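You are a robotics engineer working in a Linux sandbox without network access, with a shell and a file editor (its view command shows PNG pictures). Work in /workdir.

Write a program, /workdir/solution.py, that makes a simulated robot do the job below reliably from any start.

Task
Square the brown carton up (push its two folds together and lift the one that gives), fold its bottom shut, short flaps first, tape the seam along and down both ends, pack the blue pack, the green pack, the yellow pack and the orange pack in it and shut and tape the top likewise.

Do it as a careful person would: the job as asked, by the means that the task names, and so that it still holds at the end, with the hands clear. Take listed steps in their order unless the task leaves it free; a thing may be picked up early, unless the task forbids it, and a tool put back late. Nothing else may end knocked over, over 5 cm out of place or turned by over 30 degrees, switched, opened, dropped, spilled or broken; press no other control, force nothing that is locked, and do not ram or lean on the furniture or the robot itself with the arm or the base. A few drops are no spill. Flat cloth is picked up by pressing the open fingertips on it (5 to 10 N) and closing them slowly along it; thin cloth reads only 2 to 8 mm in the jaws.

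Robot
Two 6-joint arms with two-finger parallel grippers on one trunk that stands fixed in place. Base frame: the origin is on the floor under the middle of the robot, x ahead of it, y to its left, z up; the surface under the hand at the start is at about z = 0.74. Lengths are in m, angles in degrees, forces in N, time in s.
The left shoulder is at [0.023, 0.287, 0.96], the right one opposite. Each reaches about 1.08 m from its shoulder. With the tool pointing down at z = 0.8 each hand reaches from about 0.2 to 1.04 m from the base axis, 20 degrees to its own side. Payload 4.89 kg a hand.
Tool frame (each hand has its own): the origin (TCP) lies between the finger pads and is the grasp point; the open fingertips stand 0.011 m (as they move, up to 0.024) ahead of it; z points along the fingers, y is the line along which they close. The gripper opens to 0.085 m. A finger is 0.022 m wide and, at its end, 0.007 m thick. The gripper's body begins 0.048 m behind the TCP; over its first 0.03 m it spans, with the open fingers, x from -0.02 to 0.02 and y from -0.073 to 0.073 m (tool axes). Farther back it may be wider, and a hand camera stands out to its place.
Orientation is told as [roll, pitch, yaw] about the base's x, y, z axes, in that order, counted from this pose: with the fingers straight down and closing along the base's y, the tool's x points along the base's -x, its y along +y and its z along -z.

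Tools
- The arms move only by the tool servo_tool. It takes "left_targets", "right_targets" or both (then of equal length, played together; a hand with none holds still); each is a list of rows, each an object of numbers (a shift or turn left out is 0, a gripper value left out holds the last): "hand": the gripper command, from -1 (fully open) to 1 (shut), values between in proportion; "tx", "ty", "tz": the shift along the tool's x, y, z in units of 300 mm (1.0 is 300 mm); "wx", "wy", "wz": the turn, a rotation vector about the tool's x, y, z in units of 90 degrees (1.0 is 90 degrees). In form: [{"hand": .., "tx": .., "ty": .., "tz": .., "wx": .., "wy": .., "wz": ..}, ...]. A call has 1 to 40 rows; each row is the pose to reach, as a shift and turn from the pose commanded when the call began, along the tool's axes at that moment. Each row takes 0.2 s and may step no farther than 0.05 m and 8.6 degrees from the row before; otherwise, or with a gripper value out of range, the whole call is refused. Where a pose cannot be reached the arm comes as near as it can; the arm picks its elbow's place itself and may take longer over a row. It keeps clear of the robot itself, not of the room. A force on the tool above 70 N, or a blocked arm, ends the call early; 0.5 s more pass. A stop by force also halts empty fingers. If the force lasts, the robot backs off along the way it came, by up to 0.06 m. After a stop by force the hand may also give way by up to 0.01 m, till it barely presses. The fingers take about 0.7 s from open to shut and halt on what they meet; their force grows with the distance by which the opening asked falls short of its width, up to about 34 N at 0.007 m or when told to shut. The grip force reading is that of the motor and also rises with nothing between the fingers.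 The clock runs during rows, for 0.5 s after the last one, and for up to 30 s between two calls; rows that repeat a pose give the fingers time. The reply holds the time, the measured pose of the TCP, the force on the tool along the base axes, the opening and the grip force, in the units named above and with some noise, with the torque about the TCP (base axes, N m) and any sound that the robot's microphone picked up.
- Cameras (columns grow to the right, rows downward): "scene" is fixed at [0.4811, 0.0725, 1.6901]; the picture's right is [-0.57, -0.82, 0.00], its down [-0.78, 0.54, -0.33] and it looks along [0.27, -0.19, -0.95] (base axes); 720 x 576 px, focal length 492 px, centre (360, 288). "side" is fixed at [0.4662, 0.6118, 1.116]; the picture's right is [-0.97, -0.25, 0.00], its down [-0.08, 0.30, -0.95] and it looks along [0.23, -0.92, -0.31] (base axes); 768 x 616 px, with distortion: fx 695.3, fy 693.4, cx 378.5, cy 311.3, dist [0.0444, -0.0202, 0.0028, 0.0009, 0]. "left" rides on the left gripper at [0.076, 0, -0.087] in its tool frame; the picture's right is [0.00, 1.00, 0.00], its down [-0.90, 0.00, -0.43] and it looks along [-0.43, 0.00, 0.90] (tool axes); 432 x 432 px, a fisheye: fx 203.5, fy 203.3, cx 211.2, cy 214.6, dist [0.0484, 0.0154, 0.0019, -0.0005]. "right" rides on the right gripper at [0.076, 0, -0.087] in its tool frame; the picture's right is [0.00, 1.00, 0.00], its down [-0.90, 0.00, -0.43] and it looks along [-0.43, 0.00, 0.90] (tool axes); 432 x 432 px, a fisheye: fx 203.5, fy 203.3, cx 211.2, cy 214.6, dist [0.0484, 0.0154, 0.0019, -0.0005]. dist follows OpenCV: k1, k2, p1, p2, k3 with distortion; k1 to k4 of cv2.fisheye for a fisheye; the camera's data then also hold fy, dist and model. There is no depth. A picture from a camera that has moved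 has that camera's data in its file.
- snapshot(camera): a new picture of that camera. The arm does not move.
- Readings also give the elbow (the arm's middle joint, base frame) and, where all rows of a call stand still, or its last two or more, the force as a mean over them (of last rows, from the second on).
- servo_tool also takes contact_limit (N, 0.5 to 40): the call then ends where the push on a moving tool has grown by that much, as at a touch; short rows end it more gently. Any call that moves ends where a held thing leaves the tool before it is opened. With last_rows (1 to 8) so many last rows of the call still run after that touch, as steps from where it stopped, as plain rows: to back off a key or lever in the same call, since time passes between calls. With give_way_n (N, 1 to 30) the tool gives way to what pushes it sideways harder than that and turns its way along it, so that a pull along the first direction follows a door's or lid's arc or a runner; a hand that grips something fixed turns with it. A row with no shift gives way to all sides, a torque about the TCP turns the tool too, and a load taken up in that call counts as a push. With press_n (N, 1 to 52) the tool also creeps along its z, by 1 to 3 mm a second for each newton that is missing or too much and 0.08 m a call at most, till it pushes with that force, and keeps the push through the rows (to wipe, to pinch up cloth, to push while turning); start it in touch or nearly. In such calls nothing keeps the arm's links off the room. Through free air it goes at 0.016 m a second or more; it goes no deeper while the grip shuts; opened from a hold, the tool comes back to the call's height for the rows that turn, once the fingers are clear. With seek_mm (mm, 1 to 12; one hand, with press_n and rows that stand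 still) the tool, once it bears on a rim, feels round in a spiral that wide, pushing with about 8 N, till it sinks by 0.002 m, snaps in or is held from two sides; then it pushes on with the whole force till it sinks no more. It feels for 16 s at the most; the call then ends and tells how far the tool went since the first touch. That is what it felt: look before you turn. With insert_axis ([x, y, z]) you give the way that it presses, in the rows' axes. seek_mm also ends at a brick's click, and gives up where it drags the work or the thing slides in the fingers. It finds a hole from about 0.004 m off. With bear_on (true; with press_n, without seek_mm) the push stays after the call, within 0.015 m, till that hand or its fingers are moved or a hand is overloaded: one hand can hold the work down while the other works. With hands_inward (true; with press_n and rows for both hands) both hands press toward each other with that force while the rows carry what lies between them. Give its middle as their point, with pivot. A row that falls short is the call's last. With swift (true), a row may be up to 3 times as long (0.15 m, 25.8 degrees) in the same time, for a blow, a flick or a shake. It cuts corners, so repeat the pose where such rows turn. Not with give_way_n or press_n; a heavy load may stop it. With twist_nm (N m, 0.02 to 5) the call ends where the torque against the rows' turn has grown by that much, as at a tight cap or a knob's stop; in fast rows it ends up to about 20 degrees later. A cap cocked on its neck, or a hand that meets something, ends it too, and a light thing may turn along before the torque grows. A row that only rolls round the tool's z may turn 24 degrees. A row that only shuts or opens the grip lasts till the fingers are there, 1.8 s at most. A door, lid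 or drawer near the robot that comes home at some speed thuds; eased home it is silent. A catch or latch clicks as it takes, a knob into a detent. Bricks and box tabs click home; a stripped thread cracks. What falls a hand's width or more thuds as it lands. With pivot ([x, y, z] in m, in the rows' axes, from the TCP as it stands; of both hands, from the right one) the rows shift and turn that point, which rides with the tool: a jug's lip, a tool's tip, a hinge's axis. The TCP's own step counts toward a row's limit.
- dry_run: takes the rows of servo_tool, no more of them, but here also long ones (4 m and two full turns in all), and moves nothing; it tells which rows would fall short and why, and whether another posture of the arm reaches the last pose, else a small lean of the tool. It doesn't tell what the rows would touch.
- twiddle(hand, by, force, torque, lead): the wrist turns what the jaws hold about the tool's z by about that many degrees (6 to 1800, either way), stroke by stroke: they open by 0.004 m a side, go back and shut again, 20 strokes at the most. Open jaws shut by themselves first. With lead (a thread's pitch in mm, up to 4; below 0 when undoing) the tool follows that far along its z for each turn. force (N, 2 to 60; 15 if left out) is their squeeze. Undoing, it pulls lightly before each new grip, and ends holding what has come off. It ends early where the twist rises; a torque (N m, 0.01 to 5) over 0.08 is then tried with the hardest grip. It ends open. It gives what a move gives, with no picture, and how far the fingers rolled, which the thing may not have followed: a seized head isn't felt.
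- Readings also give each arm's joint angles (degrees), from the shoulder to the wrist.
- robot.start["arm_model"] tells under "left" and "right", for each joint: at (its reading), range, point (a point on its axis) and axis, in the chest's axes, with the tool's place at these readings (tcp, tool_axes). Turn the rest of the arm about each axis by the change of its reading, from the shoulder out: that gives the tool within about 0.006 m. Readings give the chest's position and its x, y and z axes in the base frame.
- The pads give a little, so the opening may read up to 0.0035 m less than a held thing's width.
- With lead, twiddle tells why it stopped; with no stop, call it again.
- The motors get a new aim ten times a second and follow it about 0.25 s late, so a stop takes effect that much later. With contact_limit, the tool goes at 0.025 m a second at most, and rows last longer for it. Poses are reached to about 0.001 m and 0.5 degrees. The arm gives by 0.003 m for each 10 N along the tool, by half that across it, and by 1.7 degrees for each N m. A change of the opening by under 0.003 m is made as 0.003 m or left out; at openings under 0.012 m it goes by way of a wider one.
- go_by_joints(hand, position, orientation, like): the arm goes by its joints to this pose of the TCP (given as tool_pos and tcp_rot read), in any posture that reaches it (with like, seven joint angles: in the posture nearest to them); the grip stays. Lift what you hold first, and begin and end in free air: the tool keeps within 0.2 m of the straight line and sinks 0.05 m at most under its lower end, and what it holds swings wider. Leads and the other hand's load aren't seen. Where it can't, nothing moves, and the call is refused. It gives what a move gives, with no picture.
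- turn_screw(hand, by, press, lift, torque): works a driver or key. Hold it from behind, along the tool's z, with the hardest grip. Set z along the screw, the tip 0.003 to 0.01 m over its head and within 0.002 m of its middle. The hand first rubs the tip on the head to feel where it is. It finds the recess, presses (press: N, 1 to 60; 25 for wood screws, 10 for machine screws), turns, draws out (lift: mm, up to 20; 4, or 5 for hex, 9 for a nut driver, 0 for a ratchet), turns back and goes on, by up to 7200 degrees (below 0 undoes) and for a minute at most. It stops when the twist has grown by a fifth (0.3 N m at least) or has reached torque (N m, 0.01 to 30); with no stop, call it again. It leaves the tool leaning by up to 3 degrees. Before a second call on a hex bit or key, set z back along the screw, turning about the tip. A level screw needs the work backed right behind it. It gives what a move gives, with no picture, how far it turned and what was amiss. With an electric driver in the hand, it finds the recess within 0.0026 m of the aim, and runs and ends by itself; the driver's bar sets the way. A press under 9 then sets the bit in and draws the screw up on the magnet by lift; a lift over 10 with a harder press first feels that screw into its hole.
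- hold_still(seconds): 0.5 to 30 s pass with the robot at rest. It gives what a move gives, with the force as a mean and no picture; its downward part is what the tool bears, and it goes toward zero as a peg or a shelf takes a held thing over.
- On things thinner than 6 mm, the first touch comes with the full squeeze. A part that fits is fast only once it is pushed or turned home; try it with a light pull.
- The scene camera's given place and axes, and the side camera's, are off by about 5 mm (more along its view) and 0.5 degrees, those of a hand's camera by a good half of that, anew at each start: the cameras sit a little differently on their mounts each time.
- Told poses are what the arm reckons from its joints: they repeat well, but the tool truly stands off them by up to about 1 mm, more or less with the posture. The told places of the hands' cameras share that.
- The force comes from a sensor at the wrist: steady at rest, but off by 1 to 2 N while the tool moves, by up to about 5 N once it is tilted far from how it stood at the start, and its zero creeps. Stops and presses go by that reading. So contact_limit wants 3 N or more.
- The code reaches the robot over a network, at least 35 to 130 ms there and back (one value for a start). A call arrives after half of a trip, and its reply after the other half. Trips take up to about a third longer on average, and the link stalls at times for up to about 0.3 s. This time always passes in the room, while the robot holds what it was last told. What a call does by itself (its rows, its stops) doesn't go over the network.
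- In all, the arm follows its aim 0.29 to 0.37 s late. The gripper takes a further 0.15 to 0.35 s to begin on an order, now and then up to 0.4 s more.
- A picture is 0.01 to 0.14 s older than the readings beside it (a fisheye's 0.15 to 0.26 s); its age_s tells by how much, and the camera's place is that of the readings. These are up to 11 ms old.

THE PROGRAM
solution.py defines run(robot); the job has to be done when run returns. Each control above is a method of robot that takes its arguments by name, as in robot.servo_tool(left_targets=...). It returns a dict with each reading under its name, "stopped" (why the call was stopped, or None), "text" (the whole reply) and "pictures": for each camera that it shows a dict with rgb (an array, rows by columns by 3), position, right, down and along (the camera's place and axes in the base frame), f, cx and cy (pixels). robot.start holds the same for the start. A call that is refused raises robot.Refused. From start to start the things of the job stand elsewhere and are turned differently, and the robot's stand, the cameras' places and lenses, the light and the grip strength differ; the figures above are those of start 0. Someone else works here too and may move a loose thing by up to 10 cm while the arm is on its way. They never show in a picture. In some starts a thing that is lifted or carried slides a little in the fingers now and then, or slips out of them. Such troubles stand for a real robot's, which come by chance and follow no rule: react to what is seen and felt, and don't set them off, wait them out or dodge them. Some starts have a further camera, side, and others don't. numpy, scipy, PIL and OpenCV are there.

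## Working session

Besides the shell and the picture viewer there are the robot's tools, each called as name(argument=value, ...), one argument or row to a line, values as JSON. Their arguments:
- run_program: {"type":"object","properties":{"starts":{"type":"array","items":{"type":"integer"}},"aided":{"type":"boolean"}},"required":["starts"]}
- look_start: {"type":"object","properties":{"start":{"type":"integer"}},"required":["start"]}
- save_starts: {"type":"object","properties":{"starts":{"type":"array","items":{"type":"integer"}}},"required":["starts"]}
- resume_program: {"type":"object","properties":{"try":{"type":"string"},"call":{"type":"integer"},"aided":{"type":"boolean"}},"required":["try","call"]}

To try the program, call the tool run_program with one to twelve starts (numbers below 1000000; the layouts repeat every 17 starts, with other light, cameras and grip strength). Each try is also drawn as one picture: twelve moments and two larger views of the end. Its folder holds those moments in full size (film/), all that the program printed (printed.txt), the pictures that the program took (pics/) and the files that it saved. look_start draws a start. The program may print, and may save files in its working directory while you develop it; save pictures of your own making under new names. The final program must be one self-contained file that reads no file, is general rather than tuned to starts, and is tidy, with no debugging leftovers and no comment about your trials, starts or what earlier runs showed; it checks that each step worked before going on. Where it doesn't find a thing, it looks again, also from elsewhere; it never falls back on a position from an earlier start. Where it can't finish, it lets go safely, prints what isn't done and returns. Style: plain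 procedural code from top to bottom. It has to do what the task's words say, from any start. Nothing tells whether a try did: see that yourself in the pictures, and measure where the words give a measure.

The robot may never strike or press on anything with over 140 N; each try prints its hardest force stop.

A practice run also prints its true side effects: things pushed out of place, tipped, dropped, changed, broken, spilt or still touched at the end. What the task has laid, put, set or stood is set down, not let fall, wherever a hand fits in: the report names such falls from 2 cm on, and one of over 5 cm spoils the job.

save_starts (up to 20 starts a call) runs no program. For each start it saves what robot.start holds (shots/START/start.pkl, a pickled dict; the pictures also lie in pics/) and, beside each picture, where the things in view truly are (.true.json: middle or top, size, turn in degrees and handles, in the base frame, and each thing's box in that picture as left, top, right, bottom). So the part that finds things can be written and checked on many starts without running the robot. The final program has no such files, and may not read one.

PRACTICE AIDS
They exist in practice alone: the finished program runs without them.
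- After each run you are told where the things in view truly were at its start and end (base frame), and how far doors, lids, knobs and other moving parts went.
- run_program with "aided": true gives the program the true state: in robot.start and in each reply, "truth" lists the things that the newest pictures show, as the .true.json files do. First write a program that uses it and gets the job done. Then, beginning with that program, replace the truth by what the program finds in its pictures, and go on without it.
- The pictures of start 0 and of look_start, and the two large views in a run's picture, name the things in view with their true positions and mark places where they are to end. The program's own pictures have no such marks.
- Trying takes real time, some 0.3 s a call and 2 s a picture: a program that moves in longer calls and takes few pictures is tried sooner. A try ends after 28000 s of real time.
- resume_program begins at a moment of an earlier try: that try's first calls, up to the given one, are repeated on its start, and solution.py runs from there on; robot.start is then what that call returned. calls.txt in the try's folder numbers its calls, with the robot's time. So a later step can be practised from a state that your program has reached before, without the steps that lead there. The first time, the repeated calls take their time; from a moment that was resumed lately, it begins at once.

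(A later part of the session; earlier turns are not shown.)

View /workdir/dev/v.png

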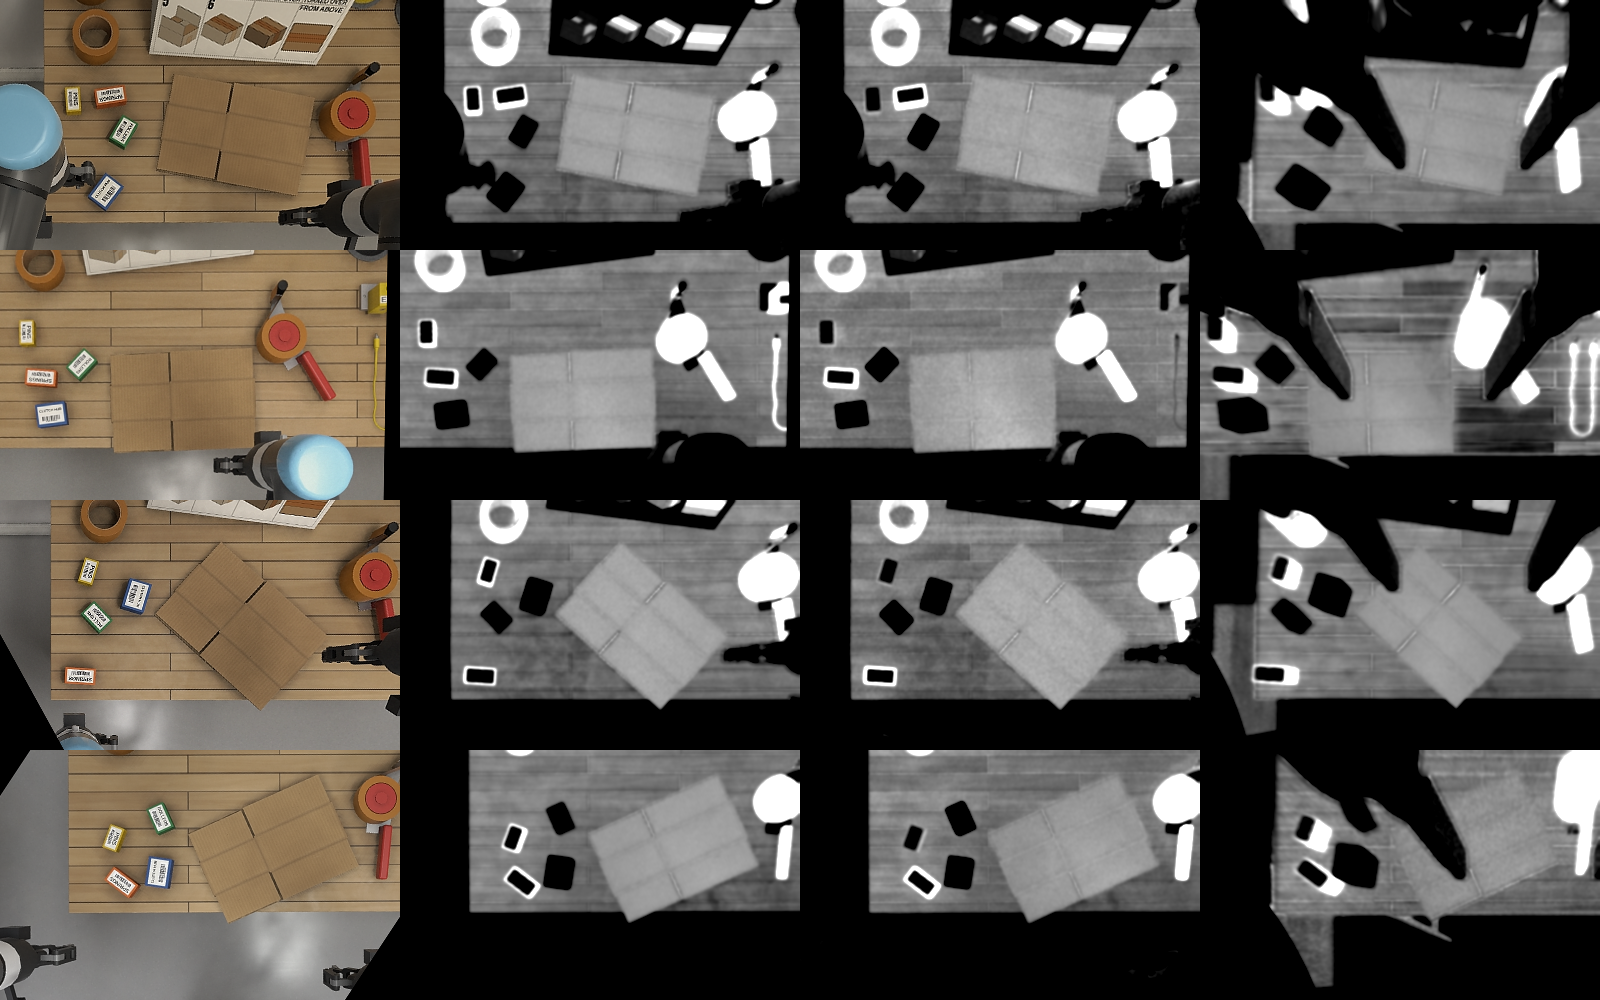

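```bash
cd /workdir; ls -la . src dev; cat src/1_base.py src/2_look.py
```

```text
.:
total 96
drwxr-xr-x  9 agent agent  4096 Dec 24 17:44 .
drwxr-xr-x 22 root  root   4096 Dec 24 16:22 ..
drwxr-xr-x  2 agent agent  4096 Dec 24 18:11 __pycache__
drwxr-xr-x  2 agent agent  4096 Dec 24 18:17 dev
drwxr-xr-x  2 agent agent  4096 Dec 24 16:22 pics
drwxr-xr-x 28 agent agent  4096 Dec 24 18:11 runs
drwxr-xr-x 19 agent agent  4096 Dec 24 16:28 shots
-rw-r--r--  1 agent agent 50217 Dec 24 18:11 solution.py
drwxr-xr-x  2 agent agent  4096 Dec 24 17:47 src
drwxr-xr-x  3 agent agent  4096 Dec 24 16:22 start0

dev:
total 11060
drwxr-xr-x 2 agent agent    4096 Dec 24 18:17 .
drwxr-xr-x 9 agent agent    4096 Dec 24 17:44 ..
-rw-r--r-- 1 agent agent    6985 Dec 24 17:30 L.py
-rw-r--r-- 1 agent agent    3275 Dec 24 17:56 aid.py
-rw-r--r-- 1 agent agent    3755 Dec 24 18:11 aid2.py
-rw-r--r-- 1 agent agent     185 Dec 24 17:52 all.sh
-rwxr-xr-x 1 agent agent     124 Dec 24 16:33 b.sh
-rwxr-xr-x 1 agent agent     236 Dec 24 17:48 ba.sh
-rw-r--r-- 1 agent agent    1636 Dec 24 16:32 cam.py
-rw-r--r-- 1 agent agent 1060230 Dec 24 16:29 card.png
-rw-r--r-- 1 agent agent    1180 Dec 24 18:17 data.py
-rw-r--r-- 1 agent agent     875 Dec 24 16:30 e1.py
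-rw-r--r-- 1 agent agent    1750 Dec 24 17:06 e10.py
-rw-r--r-- 1 agent agent    2165 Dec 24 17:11 e11.py
-rw-r--r-- 1 agent agent    1223 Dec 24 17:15 e12.py
-rw-r--r-- 1 agent agent     511 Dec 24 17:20 e13.py
-rw-r--r-- 1 agent agent     549 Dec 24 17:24 e14.py
-rw-r--r-- 1 agent agent     785 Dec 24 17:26 e15.py
-rw-r--r-- 1 agent agent     494 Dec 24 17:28 e16.py
-rw-r--r-- 1 agent agent     741 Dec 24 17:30 e17.py
-rw-r--r-- 1 agent agent    1486 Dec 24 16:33 e2.py
-rw-r--r-- 1 agent agent     808 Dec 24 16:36 e3.py
-rw-r--r-- 1 agent agent    1739 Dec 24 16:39 e4.py
-rw-r--r-- 1 agent agent    1411 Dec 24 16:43 e5.py
-rw-r--r-- 1 agent agent     762 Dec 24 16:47 e6.py
-rw-r--r-- 1 agent agent     944 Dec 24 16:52 e7.py
-rw-r--r-- 1 agent agent    1701 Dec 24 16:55 e8.py
-rw-r--r-- 1 agent agent     315 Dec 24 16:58 e9.py
-rw-r--r-- 1 agent agent    3199 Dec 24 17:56 fake.py
-rw-r--r-- 1 agent agent    2158 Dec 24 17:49 fake2.py
-rw-r--r-- 1 agent agent     573 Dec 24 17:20 g.py
-rw-r--r-- 1 agent agent  660526 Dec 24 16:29 gun.png
-rw-r--r-- 1 agent agent    2246 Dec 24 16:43 kin.py
-rw-r--r-- 1 agent agent    1244 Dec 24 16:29 lay.py
-rw-r--r-- 1 agent agent    5349 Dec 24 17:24 lib.py
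-rw-r--r-- 1 agent agent 2920543 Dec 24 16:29 m0.png
-rw-r--r-- 1 agent agent 3028840 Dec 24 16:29 m1.png
-rw-r--r-- 1 agent agent 1980263 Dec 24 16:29 m2.png
-rw-r--r-- 1 agent agent    1128 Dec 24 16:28 mont.py
-rw-r--r-- 1 agent agent      38 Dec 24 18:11 moves.txt
-rw-r--r-- 1 agent agent     980 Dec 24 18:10 mv.py
-rw-r--r-- 1 agent agent    4789 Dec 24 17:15 p.py
-rw-r--r-- 1 agent agent    1015 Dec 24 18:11 res.py
-rw-r--r-- 1 agent agent     798 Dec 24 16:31 show.py
-rw-r--r-- 1 agent agent     612 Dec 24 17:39 t.py
-rw-r--r-- 1 agent agent 1481636 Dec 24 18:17 v.png
-rw-r--r-- 1 agent agent     679 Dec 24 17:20 w.py

src:
total 64
drwxr-xr-x 2 agent agent  4096 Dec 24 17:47 .
drwxr-xr-x 9 agent agent  4096 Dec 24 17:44 ..
-rw-r--r-- 1 agent agent 14128 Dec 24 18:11 1_base.py
-rw-r--r-- 1 agent agent   752 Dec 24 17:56 2_look.py
-rw-r--r-- 1 agent agent 14027 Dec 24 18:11 4_carton.py
-rw-r--r-- 1 agent agent  4368 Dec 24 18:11 5_tape.py
-rw-r--r-- 1 agent agent  7492 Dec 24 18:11 6_packs.py
-rw-r--r-- 1 agent agent  2420 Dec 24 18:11 7_run.py
"""Erects a carton, tapes its bottom, packs it and tapes its top, with two arms.

Lengths are in metres, angles in degrees, forces in newtons. A pose is a 4 x 4 matrix in the base frame.
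"""
import cv2
import numpy as np
from scipy.spatial.transform import Rotation

UP = np.array([0.0, 0.0, 1.0])
BENCH = 0.74
HANDS = ("left", "right")

# The carton. Its frame has the origin in the middle of the walls, x along the seam and z up.
BOARD = 0.0035
HALF_LENGTH, HALF_WIDTH, HALF_HEIGHT = 0.1068, 0.0768, 0.048  # to the middle of the board
SHORT_HINGE = 0.0435
FLAP = 0.076
FLAT_LENGTH, FLAT_THICKNESS = 0.36, 0.012
CENTRE_HEIGHT = {"flat": 0.0, "tube": 0.0785, "standing": 0.124, "bottom up": 0.124,
                 "on its side": 0.0785, "upright": 0.0515, "closed": 0.0515}
OPEN_CARTON = np.array([0.112, 0.082, 0.125])  # half sizes, with the flaps standing
WORK_HEADING = -45.0  # with the seam on this diagonal, the two arms keep clear of each other

# Length, width and height of the packs, and the end of the carton in which each is stacked.
PACKS = {"blue": (0.072, 0.056, 0.034), "green": (0.066, 0.045, 0.030),
         "yellow": (0.060, 0.036, 0.026), "orange": (0.075, 0.040, 0.028)}
STACKS = {"blue": -1, "green": 1, "yellow": 1, "orange": -1}

# The tape gun. Its frame has x from the handle to the roller, y toward the roll and z up as it lies.
GUN_HEIGHT = 0.029
HUB, HUB_RADIUS, ROLL_RADIUS = np.array([0.041, 0.010, 0.0]), 0.036, 0.0525
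ROLLER, ROLLER_RADIUS = np.array([0.142, -0.051, 0.0]), 0.0115
HANDLE_END, HANDLE_LENGTH, HANDLE_WIDTH = np.array([-0.1535, -0.016, 0.0]), 0.1275, 0.022
GUN_GRIP, GUN_LEAN = np.array([-0.062, -0.016, 0.0]), 45.0  # at this lean the handle's end rests on the gripper

# The hands.
OPEN, SHUT = 0.085, 0.0
FINGER_WIDTH, FINGER_THICKNESS = 0.022, 0.007
HAND_CAMERA = np.array([0.076, 0.0, -0.087])
JOINTS = [0, 1, 3, 4, 5, 6]
PARKED = {"left": [0.40, 0.45, 1.10], "right": [0.40, -0.50, 1.10]}

# Balls (x, y, z, radius in the tool frame) that cover the camera, the knuckles, the plug and the wrist.
HAND_BALLS = np.array([[0.074, 0, -0.09, 0.025], [0, 0.048, -0.055, 0.022], [0, -0.048, -0.055, 0.022],
                       [-0.04, 0, -0.11, 0.022], [0, 0, -0.17, 0.045]])

link = {"robot": None, "reply": None, "aim": {}, "idle": {}, "heard": ""}
world = {"edge": 0.0, "carton": None, "state": "flat", "short flaps in": False,
         "gun": None, "gun home": None, "packs": {}, "packed": {}, "held": None}


class Trouble(Exception):
    """A step has not worked."""


# ---------------------------------------------------------------- geometry

def unit(v):
    v = np.asarray(v, float)
    return v / np.linalg.norm(v)


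def toward(heading):
    return np.array([np.cos(np.radians(heading)), np.sin(np.radians(heading)), 0.0])


def blend(first, second, angle):
    """The direction that leans from first toward second by the angle."""
    return first * np.cos(np.radians(angle)) + second * np.sin(np.radians(angle))


def turn(axis, angle):
    return Rotation.from_rotvec(unit(axis) * np.radians(angle)).as_matrix()


def pose(position, rotation):
    result = np.eye(4)
    result[:3, :3], result[:3, 3] = rotation, position
    return result


def level_pose(x, y, heading, height=0.0):
    return pose([x, y, BENCH + height], turn(UP, heading))


def heading_of(frame):
    return np.degrees(np.arctan2(frame[1, 0], frame[0, 0]))


def place(frame, points):
    """Points of the frame, in the base frame."""
    return np.asarray(points, float) @ frame[:3, :3].T + frame[:3, 3]


def shifted(frame, by):
    return pose(frame[:3, 3] + by, frame[:3, :3])


def gap_between(first, second):
    """Distance and angle from one pose to another."""
    angle = Rotation.from_matrix(first[:3, :3].T @ second[:3, :3]).magnitude()
    return np.linalg.norm(first[:3, 3] - second[:3, 3]), np.degrees(angle)


def between(first, second, share):
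    swing = Rotation.from_matrix(first[:3, :3].T @ second[:3, :3]).as_rotvec()
    return pose(first[:3, 3] * (1 - share) + second[:3, 3] * share,
                first[:3, :3] @ Rotation.from_rotvec(swing * share).as_matrix())


def clearance(block, half_sizes, balls):
    """The smallest gap between a block and some balls (x, y, z, radius)."""
    balls = np.reshape(balls, (-1, 4))
    beyond = abs(place(np.linalg.inv(block), balls[:, :3])) - half_sizes
    return (np.linalg.norm(np.maximum(beyond, 0), axis=1) - balls[:, 3]).min(initial=1.0)


def tool_axes(fingers, camera_side):
    z = unit(fingers)
    x = unit(camera_side - z * np.dot(camera_side, z))
    return np.column_stack([x, np.cross(z, x), z])


def tool_with(tool_point, at, axes):
    """The tool pose with these axes that has one of its own points at a given place."""
    return pose(at - axes @ np.asarray(tool_point, float), axes)


def fingertips(opening):
    """How far the fingertips stand ahead of the TCP."""
    return np.sqrt(0.055 ** 2 - (opening / 2 - 0.007) ** 2) - 0.031


def touching(point, normal, axes, opening, finger=0):
    """The tool pose that has one fingertip (finger = +1 or -1 along y) or both (0) on a plane."""
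    half = FINGER_THICKNESS / 2 if finger else opening / 2 + FINGER_THICKNESS
    clear = FINGER_WIDTH / 2 * abs(normal @ axes[:, 0]) + half * abs(normal @ axes[:, 1])
    tip = [0, finger * (opening + FINGER_THICKNESS) / 2, fingertips(opening)]
    return tool_with(tip, point + normal * clear, axes)


# ---------------------------------------------------------------- arms

def reading(hand, name):
    return np.asarray(link["reply"][f"{hand}_{name}"], float)


def tool_pose(hand):
    rotation = Rotation.from_euler("xyz", reading(hand, "tcp_rot"), degrees=True).as_matrix()
    return pose(reading(hand, "tool_pos"), rotation @ np.diag([-1.0, 1.0, -1.0]))


def arm_chain(hand, angles):
    """The tool pose at these joint angles, with each joint's axis and a point on it."""
    start = link["robot"].start
    model = start["arm_model"][hand]
    frame = pose(start["chest position"], np.transpose(start["chest axes"]))
    axes, points = [], []
    for joint, angle in zip(JOINTS, angles):
        axis, point = unit(model["axis"][joint]), np.array(model["point"][joint])
        axes.append(frame[:3, :3] @ axis)
        points.append(place(frame, point))
        rotation = turn(axis, angle - model["at"][joint])
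        frame = frame @ pose(point - rotation @ point, rotation)
    tool = pose(model["tcp"], tool_axes(model["tool_axes"][2], model["tool_axes"][0]))
    return frame @ tool, np.array(axes), np.array(points)


def shoulder(hand):
    start = link["robot"].start
    return np.add(start["chest position"], start["arm_model"][hand]["point"][0])


def posture(hand, target):
    """Joint angles for a tool pose, elbow up, or None if the arm would be near a limit or the bench."""
    offset = target[:3, 3] - shoulder(hand)
    angles = np.array([-np.degrees(np.arctan2(offset[1], offset[0])), 25.0, 85.0, 110.0, 90.0, 0.0])
    for _ in range(40):
        tool, axes, points = arm_chain(hand, angles)
        z = tool[:3, 2]
        error = np.r_[target[:3, 3] - tool[:3, 3], 0.3 * np.cross(z, target[:3, 2])]
        if np.linalg.norm(error) < 3e-4:
            break
        slope = np.hstack([np.cross(axes, tool[:3, 3] - points), 0.3 * (axes - np.outer(axes @ z, z))])[:5]
        step = np.degrees(np.linalg.solve(slope @ slope.T + 1e-5 * np.eye(5), slope @ error))
        angles[:5] += step * min(1.0, 15 / abs(step).max())
        angles[2] = max(angles[2], 5.0)
    else:
        return None
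    angles[5] = np.degrees(np.arctan2(np.cross(tool[:3, 0], target[:3, 0]) @ axes[5], tool[:3, 0] @ target[:3, 0]))
    wrists = [[*point, 0.06] for point in points[3:5]]
    if clearance(level_pose(world["edge"] + 1, 0, 0, -1), np.array([1, 9, 1]), wrists) < 0:
        return None
    low, high = np.array(link["robot"].start["arm_model"][hand]["range"])[JOINTS].T
    return angles if np.all((angles > low + [4, 4, 14, 4, 4, 4]) & (angles < high - 4)) else None


def reaches(hand, *targets):
    """Whether the arm can go through these poses, one after the other."""
    before = None
    for target in targets:
        angles = posture(hand, target)
        if angles is None or (before is not None and abs(angles - before).max() > 120):
            return False
        before = angles
    return True


def least_lean(hand, path_for, leans):
    """The first of the leans with which the arm reaches a whole path."""
    return next((lean for lean in leans if reaches(hand, *path_for(lean))), leans[-1])


def servo(**arguments):
    try:
        link["reply"] = link["robot"].servo_tool(**arguments)
    except link["robot"].Refused as refusal:
        raise Trouble(f"a move was refused: {refusal}") from refusal
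    link["heard"] += " ".join(line for line in link["reply"]["text"].splitlines() if line.startswith("heard"))
    return link["reply"]


def servo_row(start, target):
    step = np.linalg.inv(start) @ target
    values = np.r_[step[:3, 3] / 0.3, Rotation.from_matrix(step[:3, :3]).as_rotvec() / (np.pi / 2)]
    return dict(zip(("tx", "ty", "tz", "wx", "wy", "wz"), values.tolist()))


def subdivide(paths, step, swing):
    """Splits the legs of the hands' paths into rows of at most this length and angle."""
    rows = {hand: [] for hand in paths}
    here = {hand: link["aim"][hand] for hand in paths}
    for leg in range(max(len(path) for path in paths.values())):
        there = {hand: path[min(leg, len(path) - 1)] for hand, path in paths.items()}
        longest = np.max([gap_between(here[hand], there[hand]) for hand in paths], axis=0)
        count = max(1, int(np.ceil(max(longest[0] / step, longest[1] / swing) - 1e-6)))
        for hand in paths:
            rows[hand] += [between(here[hand], there[hand], (k + 1) / count) for k in range(count)]
        here = there
    return rows


def move(step=0.04, swing=7.5, touch=None, **paths):
    """Moves each named hand through a pose or a list of poses. With touch (N), tells whether one ended the move."""
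    paths = {hand: path if isinstance(path, list) else [path] for hand, path in paths.items()}
    options = {"contact_limit": touch} if touch else {}
    for _ in range(12):
        rows = subdivide(paths, step, swing)
        targets = {f"{hand}_targets": [servo_row(link["aim"][hand], row) for row in rows[hand][:40]] for hand in rows}
        reply = servo(**targets, **options)
        why = reply["stopped"] or ("a pose is out of reach" if "out of reach" in reply["text"] else "")
        for hand in rows:
            link["aim"][hand] = tool_pose(hand) if why else rows[hand][:40][-1]
        done = 40
        if "as much as was asked" in why:
            return True
        if "left the tool" in why:
            misses = np.sum([[gap_between(row, link["aim"][hand]) @ np.array([1, 0.003]) for row in rows[hand][:40]]
                             for hand in rows], axis=0)
            done = int(np.argmin(misses))
        elif why:
            raise Trouble(why)
        paths = {hand: rows[hand][done:] for hand in rows if rows[hand][done:]}
        if not paths:
            return False
    raise Trouble("a move is stopped again and again")


def grip(**openings):
    servo(**{f"{hand}_targets": [{"hand": float(np.clip(1 - 2 * opening / OPEN, -1, 1))}] * 2
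                          for hand, opening in openings.items()})


def raised(hand, target, height):
    """The pose lifted to this height, and drawn toward the shoulder as far as the arm needs."""
    target = shifted(target, UP * max(0.0, height - target[2, 3]))
    inward = unit((shoulder(hand) - target[:3, 3]) * [1, 1, 0])
    for distance in np.arange(0, 0.3, 0.015):
        if reaches(hand, shifted(target, inward * distance)):
            return shifted(target, inward * distance)
    return target


def travel(**targets):
    """Moves through free air by the joints, so that the wrist rolls the way round that its range allows."""
    starts, ends = {}, {}
    for hand, target in targets.items():
        link["aim"][hand] = tool_pose(hand)
        starts[hand], ends[hand] = reading(hand, "joint angles")[JOINTS], posture(hand, target)
        if ends[hand] is None:
            raise Trouble("a pose is out of reach")
    legs = 1 + int(max(abs(ends[hand] - starts[hand]).max() for hand in targets) / 7)
    move(step=0.048, swing=8.4, **{
        hand: [arm_chain(hand, starts[hand] + (ends[hand] - starts[hand]) * k / legs)[0] for k in range(1, legs)]
        + [target] for hand, target in targets.items()})


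def come_down(height, **targets):
    """Travels at this height to above the targets, and goes down to them."""
    travel(**{hand: raised(hand, target, height) for hand, target in targets.items()})
    move(step=0.03, **targets)


def rise(height, *hands):
    move(step=0.03, **{hand: [shifted(link["aim"][hand], UP * 0.01), raised(hand, link["aim"][hand], height)]
                       for hand in hands})


def park(*hands):
    targets = {hand: pose(PARKED[hand], tool_axes(-UP, toward(180))) for hand in hands}
    targets = {hand: target for hand, target in targets.items() if gap_between(tool_pose(hand), target)[0] > 0.01}
    if targets:
        travel(**targets)


def tare(*hands):
    for hand in hands:
        link["idle"][hand] = reading(hand, "wrist_force")


def push_on(hand, direction):
    """How hard the hand is pushed in this direction, since it was tared."""
    return (reading(hand, "wrist_force") - link["idle"][hand]) @ direction


def bear(hand, force, normal=UP, give=0.0004, deepest=0.016):
    """Steps against a surface until the hand presses on it with this force; returns how far it went."""
    depth = 0.0
    for _ in range(10):
        missing = force - push_on(hand, normal)
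        if abs(missing) < 0.12 * force or (missing > 0 and depth >= deepest):
            break
        step = np.clip(missing * give, -0.004, 0.004)
        depth += step
        move(**{hand: shifted(link["aim"][hand], -normal * step)})
    if push_on(hand, normal) < force / 2:
        raise Trouble(f"the {hand} hand finds nothing to press on")
    return depth


# ---------------------------------------------------------------- cameras

def snapshot(camera):
    return link["robot"].snapshot(camera=camera)["pictures"][camera]


def look_at(hand, point, distance, aside=0.0):
    """A picture of a point by the hand's camera, from as nearly above it as the arm reaches."""
    outward = turn(UP, aside) @ unit((point - shoulder(hand)) * [1, 1, 0])
    for lean in range(0, 70, 10):
        target = tool_with(HAND_CAMERA + distance * np.array([-0.1, 0, 1]), point,
                           tool_axes(blend(-UP, outward, lean), -outward))
        if reaches(hand, target):
            break
    if gap_between(link["aim"][hand], target) > (0.03, 0):
        travel(**{hand: target})
    return snapshot(hand)
```

```bash
cd /workdir; cat src/4_carton.py
```

```text
# ---------------------------------------------------------------- room on the bench

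def pack_balls(but=None):
    return [[*frame[:3, 3], np.hypot(*size[:2]) / 2] for name, (frame, size) in world["packs"].items() if name != but]


def gun_balls():
    parts = [(HUB, ROLL_RADIUS), (ROLLER, 0.02), (HANDLE_END, 0.015), (GUN_GRIP + [-0.03, 0, 0], 0.02)]
    return [[*place(world["gun"], point), radius] for point, radius in parts]


def lying_depth():
    """The x of a lying carton: at the bench's front, so that wrists below the bench's top have room."""
    return max(world["edge"] + 0.065, 0.6)


def opening_place(flat):
    """Where to slide the flat carton to have room for a hand at each fold; None if it lies well enough."""
    balls = pack_balls() + gun_balls()
    half = np.array([FLAT_LENGTH / 2, HALF_HEIGHT + FLAP, 0.1])
    x = lying_depth()

    def merit(goal):
        way = min(clearance(between(flat, goal, share), half, balls) for share in (0.2, 0.4, 0.6, 0.8, 1.0))
        folds = clearance(goal, np.array([FLAT_LENGTH / 2 + 0.035, 0.04, 0.1]), balls)
        return (min(way, 0.015) + min(folds, 0.03) - 0.4 * abs(goal[0, 3] - x) - 0.03 * abs(goal[1, 3] + 0.17)
                - 0.0004 * abs(heading_of(goal) + 90))

    best = max((level_pose(x, y, heading) for y in np.arange(-0.5, 0.0, 0.01) for heading in (-100, -90, -80)),
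               key=merit)
    return None if merit(flat) > merit(best) - 0.006 else best


def standing_place(state, heading):
    """Where the carton is set down: as near the robot's middle as the packs leave room for it and the hands."""
    x = lying_depth() if state in ("tube", "on its side") else max(world["edge"] + 0.115, 0.71)
    half = np.array([0.175, 0.125, 0.2] if state == "on its side" else [0.115, 0.085, 0.2])
    room = 0.045 if state == "upright" else 0.015
    wanted = -0.1 if world["packs"] else world["carton"][1, 3]

    def merit(goal):
        return (min(clearance(goal, half, pack_balls()), room) + min(clearance(goal, half, gun_balls()), 0.05)
                - 0.1 * abs(goal[1, 3] - wanted) - 2 * max(0, -0.31 - goal[1, 3]) * (state != "on its side"))

    return max((level_pose(x, y, heading, CENTRE_HEIGHT[state]) for y in np.arange(-0.45, 0.0, 0.005)), key=merit)


# ---------------------------------------------------------------- squaring the carton up

def slide_flat(flat, goal):
    """Slides and turns the flat carton on the bench, under a fingertip of each hand."""
    spots = {"left": [-0.13, -0.015, FLAT_THICKNESS], "right": [0.09, -0.015, FLAT_THICKNESS]}
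    leans = {"left": toward(-35) * 0.7, "right": toward(10) * 0.4}

    def fingers_on(frame, above):
        return {hand: touching(place(frame, spots[hand]) + UP * above, UP,
                               tool_axes(leans[hand] - UP, -leans[hand]), SHUT) for hand in HANDS}

    grip(left=SHUT, right=SHUT)
    come_down(0.92, **fingers_on(flat, 0.012))
    tare(*HANDS)
    move(step=0.004, **fingers_on(flat, 0.0))
    depths = {hand: bear(hand, 8) for hand in HANDS}
    # The fingertips creep on the board, so they go a little farther than the carton has to.
    way = [fingers_on(between(flat, goal, share), 0.0) for share in np.linspace(0, 1.1, 9)[1:]]
    move(step=0.01, **{hand: [shifted(step[hand], -UP * depths[hand]) for step in way] for hand in HANDS})
    rise(0.92, *HANDS)


def push_folds(flat):
    """Pushes the two folds together, lifts the right one, and bends it past square against its spring."""
    u, v = flat[:3, 0], flat[:3, 1]
    hinge, wall, opening = np.array([0.03, 0.003]), 0.149, 0.05

    def drift(angle):
        return u * 0.06 * np.clip((angle - 50) / 35, 0, 1)

    def left(beyond, angle=0.0, height=0.001):
        axes = tool_axes(blend(blend(-UP, v, 20), u, np.clip((angle - 50) * 0.6, 0, 20)), -u)
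        height += FINGER_WIDTH / 2 * abs(axes[2, 0]) + FINGER_THICKNESS * abs(axes[2, 1])
        return touching(place(flat, [-FLAT_LENGTH / 2 - beyond, 0, height]) + drift(angle), -u, axes, SHUT)

    def right(along, height, angle=0.0):
        axes = tool_axes(blend(-UP, u, np.clip((angle - 10) * 0.55, 0, 45)), u)
        pad = [-FINGER_WIDTH / 2, 0, fingertips(opening) - 0.008]
        return tool_with(pad, place(flat, [along, 0, height]) + drift(angle), axes)

    def on_arc(angle, press):
        fold = hinge + wall * toward(angle)[:2]
        share = np.clip((angle - 70) / 15, 0, 1)
        outward = unit(unit(fold + [FLAT_LENGTH / 2, -hinge[1]]) * (1 - share) + np.array([0.2, 1]) * share)
        return right(*(fold - outward * press), angle)

    grip(left=SHUT, right=opening)
    come_down(0.92, left=left(0.012, height=0.03), right=right(FLAT_LENGTH / 2 + 0.012, 0.04))
    tare(*HANDS)
    move(step=0.008, left=left(0.012), right=right(FLAT_LENGTH / 2 + 0.012, 0.009))
    if max(push_on(hand, UP) for hand in HANDS) > 12:
        raise Trouble("a finger has come down on the carton")
    move(step=0.003, left=left(-0.005), right=right(FLAT_LENGTH / 2 - 0.014, 0.009))
    if push_on("right", u) < 8:
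        raise Trouble("the folds are not between the fingers")
    angles = (10, 20, 35, 50, 60, 70, 80, 86)
    move(step=0.01, left=[left(-0.003, angle) for angle in angles],
         right=[on_arc(angle, 0.011 if angle < 30 else 0.004 if angle < 60 else 0) for angle in angles])
    move(left=[shifted(link["aim"]["left"], UP * up - u * back) for up, back in ((0.05, 0.04), (0.22, 0.22))])
    move(step=0.01, right=[on_arc(angle, 0.003) for angle in (100, 115, 130, 140)])
    move(step=0.01, right=[on_arc(angle, -0.003) for angle in (130, 115, 100, 90)])
    move(step=0.02, right=shifted(link["aim"]["right"], UP * 0.03))
    rise(1.02, "right")
    return shifted(flat, drift(90) - u * 0.07 + UP * CENTRE_HEIGHT["tube"])


def square_up():
    for _ in range(3):
        flat = see_carton("flat", "tube")
        if world["state"] == "tube":
            return
        goal = opening_place(flat)
        if goal is None:
            break
        slide_flat(flat, goal)
        world["carton"] = goal
    else:
        flat = see_carton("flat")
    world["carton"] = push_folds(flat)
    see_carton("tube", "flat")
    if world["state"] != "tube":
        raise Trouble("the carton has fallen flat again")


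# ---------------------------------------------------------------- turning the carton over

def squeezing(box, pitch, beyond):
    """Both hands at the carton's end walls, pitched about the seam; at pitch 0 they point down."""
    poses = {}
    for hand, side in zip(HANDS, (-1, 1)):
        outward = side * box[:3, 0]
        axes = tool_axes(blend(blend(-UP, -box[:3, 1], pitch), -outward, 30), outward)
        wall = box[:3, 3] + outward * (HALF_LENGTH + BOARD / 2 + beyond)
        poses[hand] = tool_with([-FINGER_WIDTH / 2, 0, fingertips(0.06)], wall, axes)
    return poses


def carrying(box, goal, pitch, roll):
    """The paths of the two hands that carry the squeezed carton to the goal, rolling it away from the robot."""
    start = squeezing(box, pitch, -0.004)
    low, high = box[2, 3] - BENCH, goal[2, 3] - BENCH
    paths = {hand: [] for hand in HANDS}
    for share in np.linspace(0, 1, 13):
        frame = between(box, goal, share)
        frame[2, 3] = BENCH + 0.012 + blend(low, high, roll * share)
        motion = frame @ pose([0, 0, 0], turn([1, 0, 0], -roll * share)) @ np.linalg.inv(box)
        for hand in HANDS:
            paths[hand].append(motion @ start[hand])
    return paths


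def pitch_for(box, goal, roll):
    """A pitch of the hands with which both arms can carry the carton to the goal, or None."""
    for pitch in (-70, -62, -78, -85) if roll else (-35, -25, -45, -15, -55):
        first, last = squeezing(box, pitch, 0.025), squeezing(goal, pitch + roll, 0.025)
        paths = carrying(box, goal, pitch, roll)
        if all(reaches(hand, first[hand], *paths[hand][::3], last[hand]) for hand in HANDS):
            return pitch
    return None


def carry(box, goal, roll):
    """Squeezes the end walls, which also squares the carton, and moves it to the goal."""
    pitch = pitch_for(box, goal, roll)
    if pitch is None:
        raise Trouble("the carton is out of reach")
    grip(left=0.06, right=0.06)
    travel(**{hand: raised(hand, target, box[2, 3] + 0.19) for hand, target in squeezing(box, pitch, 0.045).items()})
    move(step=0.025, **squeezing(box, pitch, 0.022))
    tare(*HANDS)
    move(step=0.005, **squeezing(box, pitch, -0.004))
    if push_on("right", box[:3, 0]) - push_on("left", box[:3, 0]) < 8:
        raise Trouble("the carton is not between the hands")
    move(step=0.02, **carrying(box, goal, pitch, roll))
    move(step=0.005, **{hand: [squeezing(goal, pitch + roll, beyond)[hand] for beyond in (-0.004, 0.022)]
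                        for hand in HANDS})
    move(**{hand: raised(hand, target, goal[2, 3] + 0.19)
            for hand, target in squeezing(goal, pitch + roll, 0.04).items()})
    world["carton"] = goal


def roll_over(before, after):
    """Rolls the carton a quarter turn about its seam."""
    box = see_carton(before, after)
    if world["state"] == after:
        return
    if abs(heading_of(box) + 90) > 18 or box[0, 3] > 0.85:
        carry(box, standing_place(before, -85), 0)
        box = see_carton(before)
    headings = (-90, -80, -70) if after == "on its side" else (WORK_HEADING, -60, -75, -90)
    goals = [standing_place(after, heading) for heading in headings]
    goal = next((goal for goal in goals if pitch_for(box, goal, 90) is not None), goals[-1])
    carry(box, goal, 90)
    see_carton(after, before)
    if world["state"] != after:
        raise Trouble("the carton has not rolled over")


def set_for_work(state):
    """Brings the carton to the place and heading at which it is folded and taped."""
    for _ in range(3):
        box, goal = see_carton(state), standing_place(state, WORK_HEADING)
        distance, angle = gap_between(box, goal)
        if distance < 0.025 and angle < 7:
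            return box
        carry(box, goal, 0)
    raise Trouble("the carton does not stay in its place")


# ---------------------------------------------------------------- folding

def on_flap(hinge, inward, angle, out, axes, opening, finger=0):
    """The tool pose that has a fingertip on the outer face of a flap, this far out from its hinge."""
    normal = blend(-inward, UP, angle)
    return touching(hinge + out * blend(UP, inward, angle) + normal * BOARD / 2, normal, axes, opening, finger)


def fold_short_flaps(box):
    """Folds both short flaps at once; the open right hand is left holding the two down."""
    along, across = box[:3, 0], box[:3, 1]
    upright = tool_axes(-UP, -across)

    def far(angle):
        hinge = place(box, [HALF_LENGTH, -0.03, SHORT_HINGE])
        return on_flap(hinge, -along, angle, 0.06, upright, OPEN, np.sign(upright[:, 1] @ along))

    def near(angle):
        hinge, out = place(box, [-HALF_LENGTH, -0.03, SHORT_HINGE]), np.interp(angle, [10, 80], [0.058, 0.028])
        return on_flap(hinge, along, angle, out, tool_axes(along * 0.8 - UP, -along), SHUT)

    grip(left=SHUT, right=OPEN)
    come_down(box[2, 3] + 0.19, left=near(-20), right=far(-20))
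    tare(*HANDS)
    move(step=0.008, left=[near(angle) for angle in (0, 15, 30, 50, 70, 90, 97)],
         right=[far(angle) for angle in (0, 15, 30, 42, 52, 62, 75, 85, 96)])
    if not 1.5 < push_on("right", UP) < 30:
        raise Trouble("the short flaps are not down")
    move(left=[shifted(near(97), UP * up - along * back) for up, back in ((0.03, 0.03), (0.12, 0.05))])


def fold_long_flap(hand, box, side, leans):
    """Folds one long flap with the shut fingers, pushing through the carton's middle, and bears on it."""
    along, inward = box[:3, 0], -side * box[:3, 1]
    hinge = place(box, [0, side * HALF_WIDTH, HALF_HEIGHT])

    def sweep(lean):
        axes = tool_axes(along * lean + inward * 0.42 - UP, -along if hand == "left" else -inward)
        path = [on_flap(hinge, inward, angle, np.interp(angle, [0, 90], [0.064, 0.053]), axes, SHUT)
                for angle in (-20, 0, 15, 30, 45, 60, 75, 90)]
        return [shifted(path[0], UP * 0.035)] + path

    path = sweep(least_lean(hand, sweep, leans))
    grip(**{hand: SHUT})
    if gap_between(link["aim"][hand], path[0])[0] > 0.3:
        travel(**{hand: raised(hand, path[0], box[2, 3] + 0.19)})
    move(**{hand: path[:2]})
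    tare(hand)
    if move(step=0.008, touch=25, **{hand: path[2:]}):
        raise Trouble("a long flap jams")
    bear(hand, 13)


def fold_flaps(box):
    """Folds the short flaps, then the long ones; the left hand is left holding both long ones down."""
    along, across = box[:3, 0], box[:3, 1]
    holding = not world["short flaps in"]
    if holding:
        fold_short_flaps(box)
    fold_long_flap("left", box, 1, (0.6, 0.8, 1.0, 1.2, 1.4))
    world["short flaps in"] = True
    if holding:
        box = shifted(box, -across * 0.006)
        move(step=0.02, right=[shifted(link["aim"]["right"], by) for by in (UP * 0.02, UP * 0.1 - across * 0.02)])
    fold_long_flap("right", box, -1, (-0.15,))

    opening, axes = 0.05, tool_axes(along * 0.7 - UP, -along)

    def astride(angle):
        out = np.interp(angle, [30, 90], [0.06, HALF_WIDTH - (opening + FINGER_THICKNESS) / 2])
        hinge = place(box, [-0.085, HALF_WIDTH, HALF_HEIGHT])
        return on_flap(hinge, -across, angle, out, axes, opening, np.sign(axes[:, 1] @ across))

    move(step=0.015, left=[shifted(link["aim"]["left"], UP * up + across * out)
                           for up, out in ((0.02, 0.005), (0.045, 0.03))])
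    grip(left=opening)
    move(left=astride(20))
    tare("left")
    move(step=0.008, left=[astride(angle) for angle in (45, 60, 75, 90)])
    bear("left", 10)
    rise(box[2, 3] + 0.19, "right")
    bear("left", 18)
    tips = place(tool_pose("left"), [0, 0, fingertips(opening)])
    if abs(tips[2] - box[2, 3] - HALF_HEIGHT - 0.008) > 0.012:
        raise Trouble("the long flaps are not flat")
    world["carton"] = box
```

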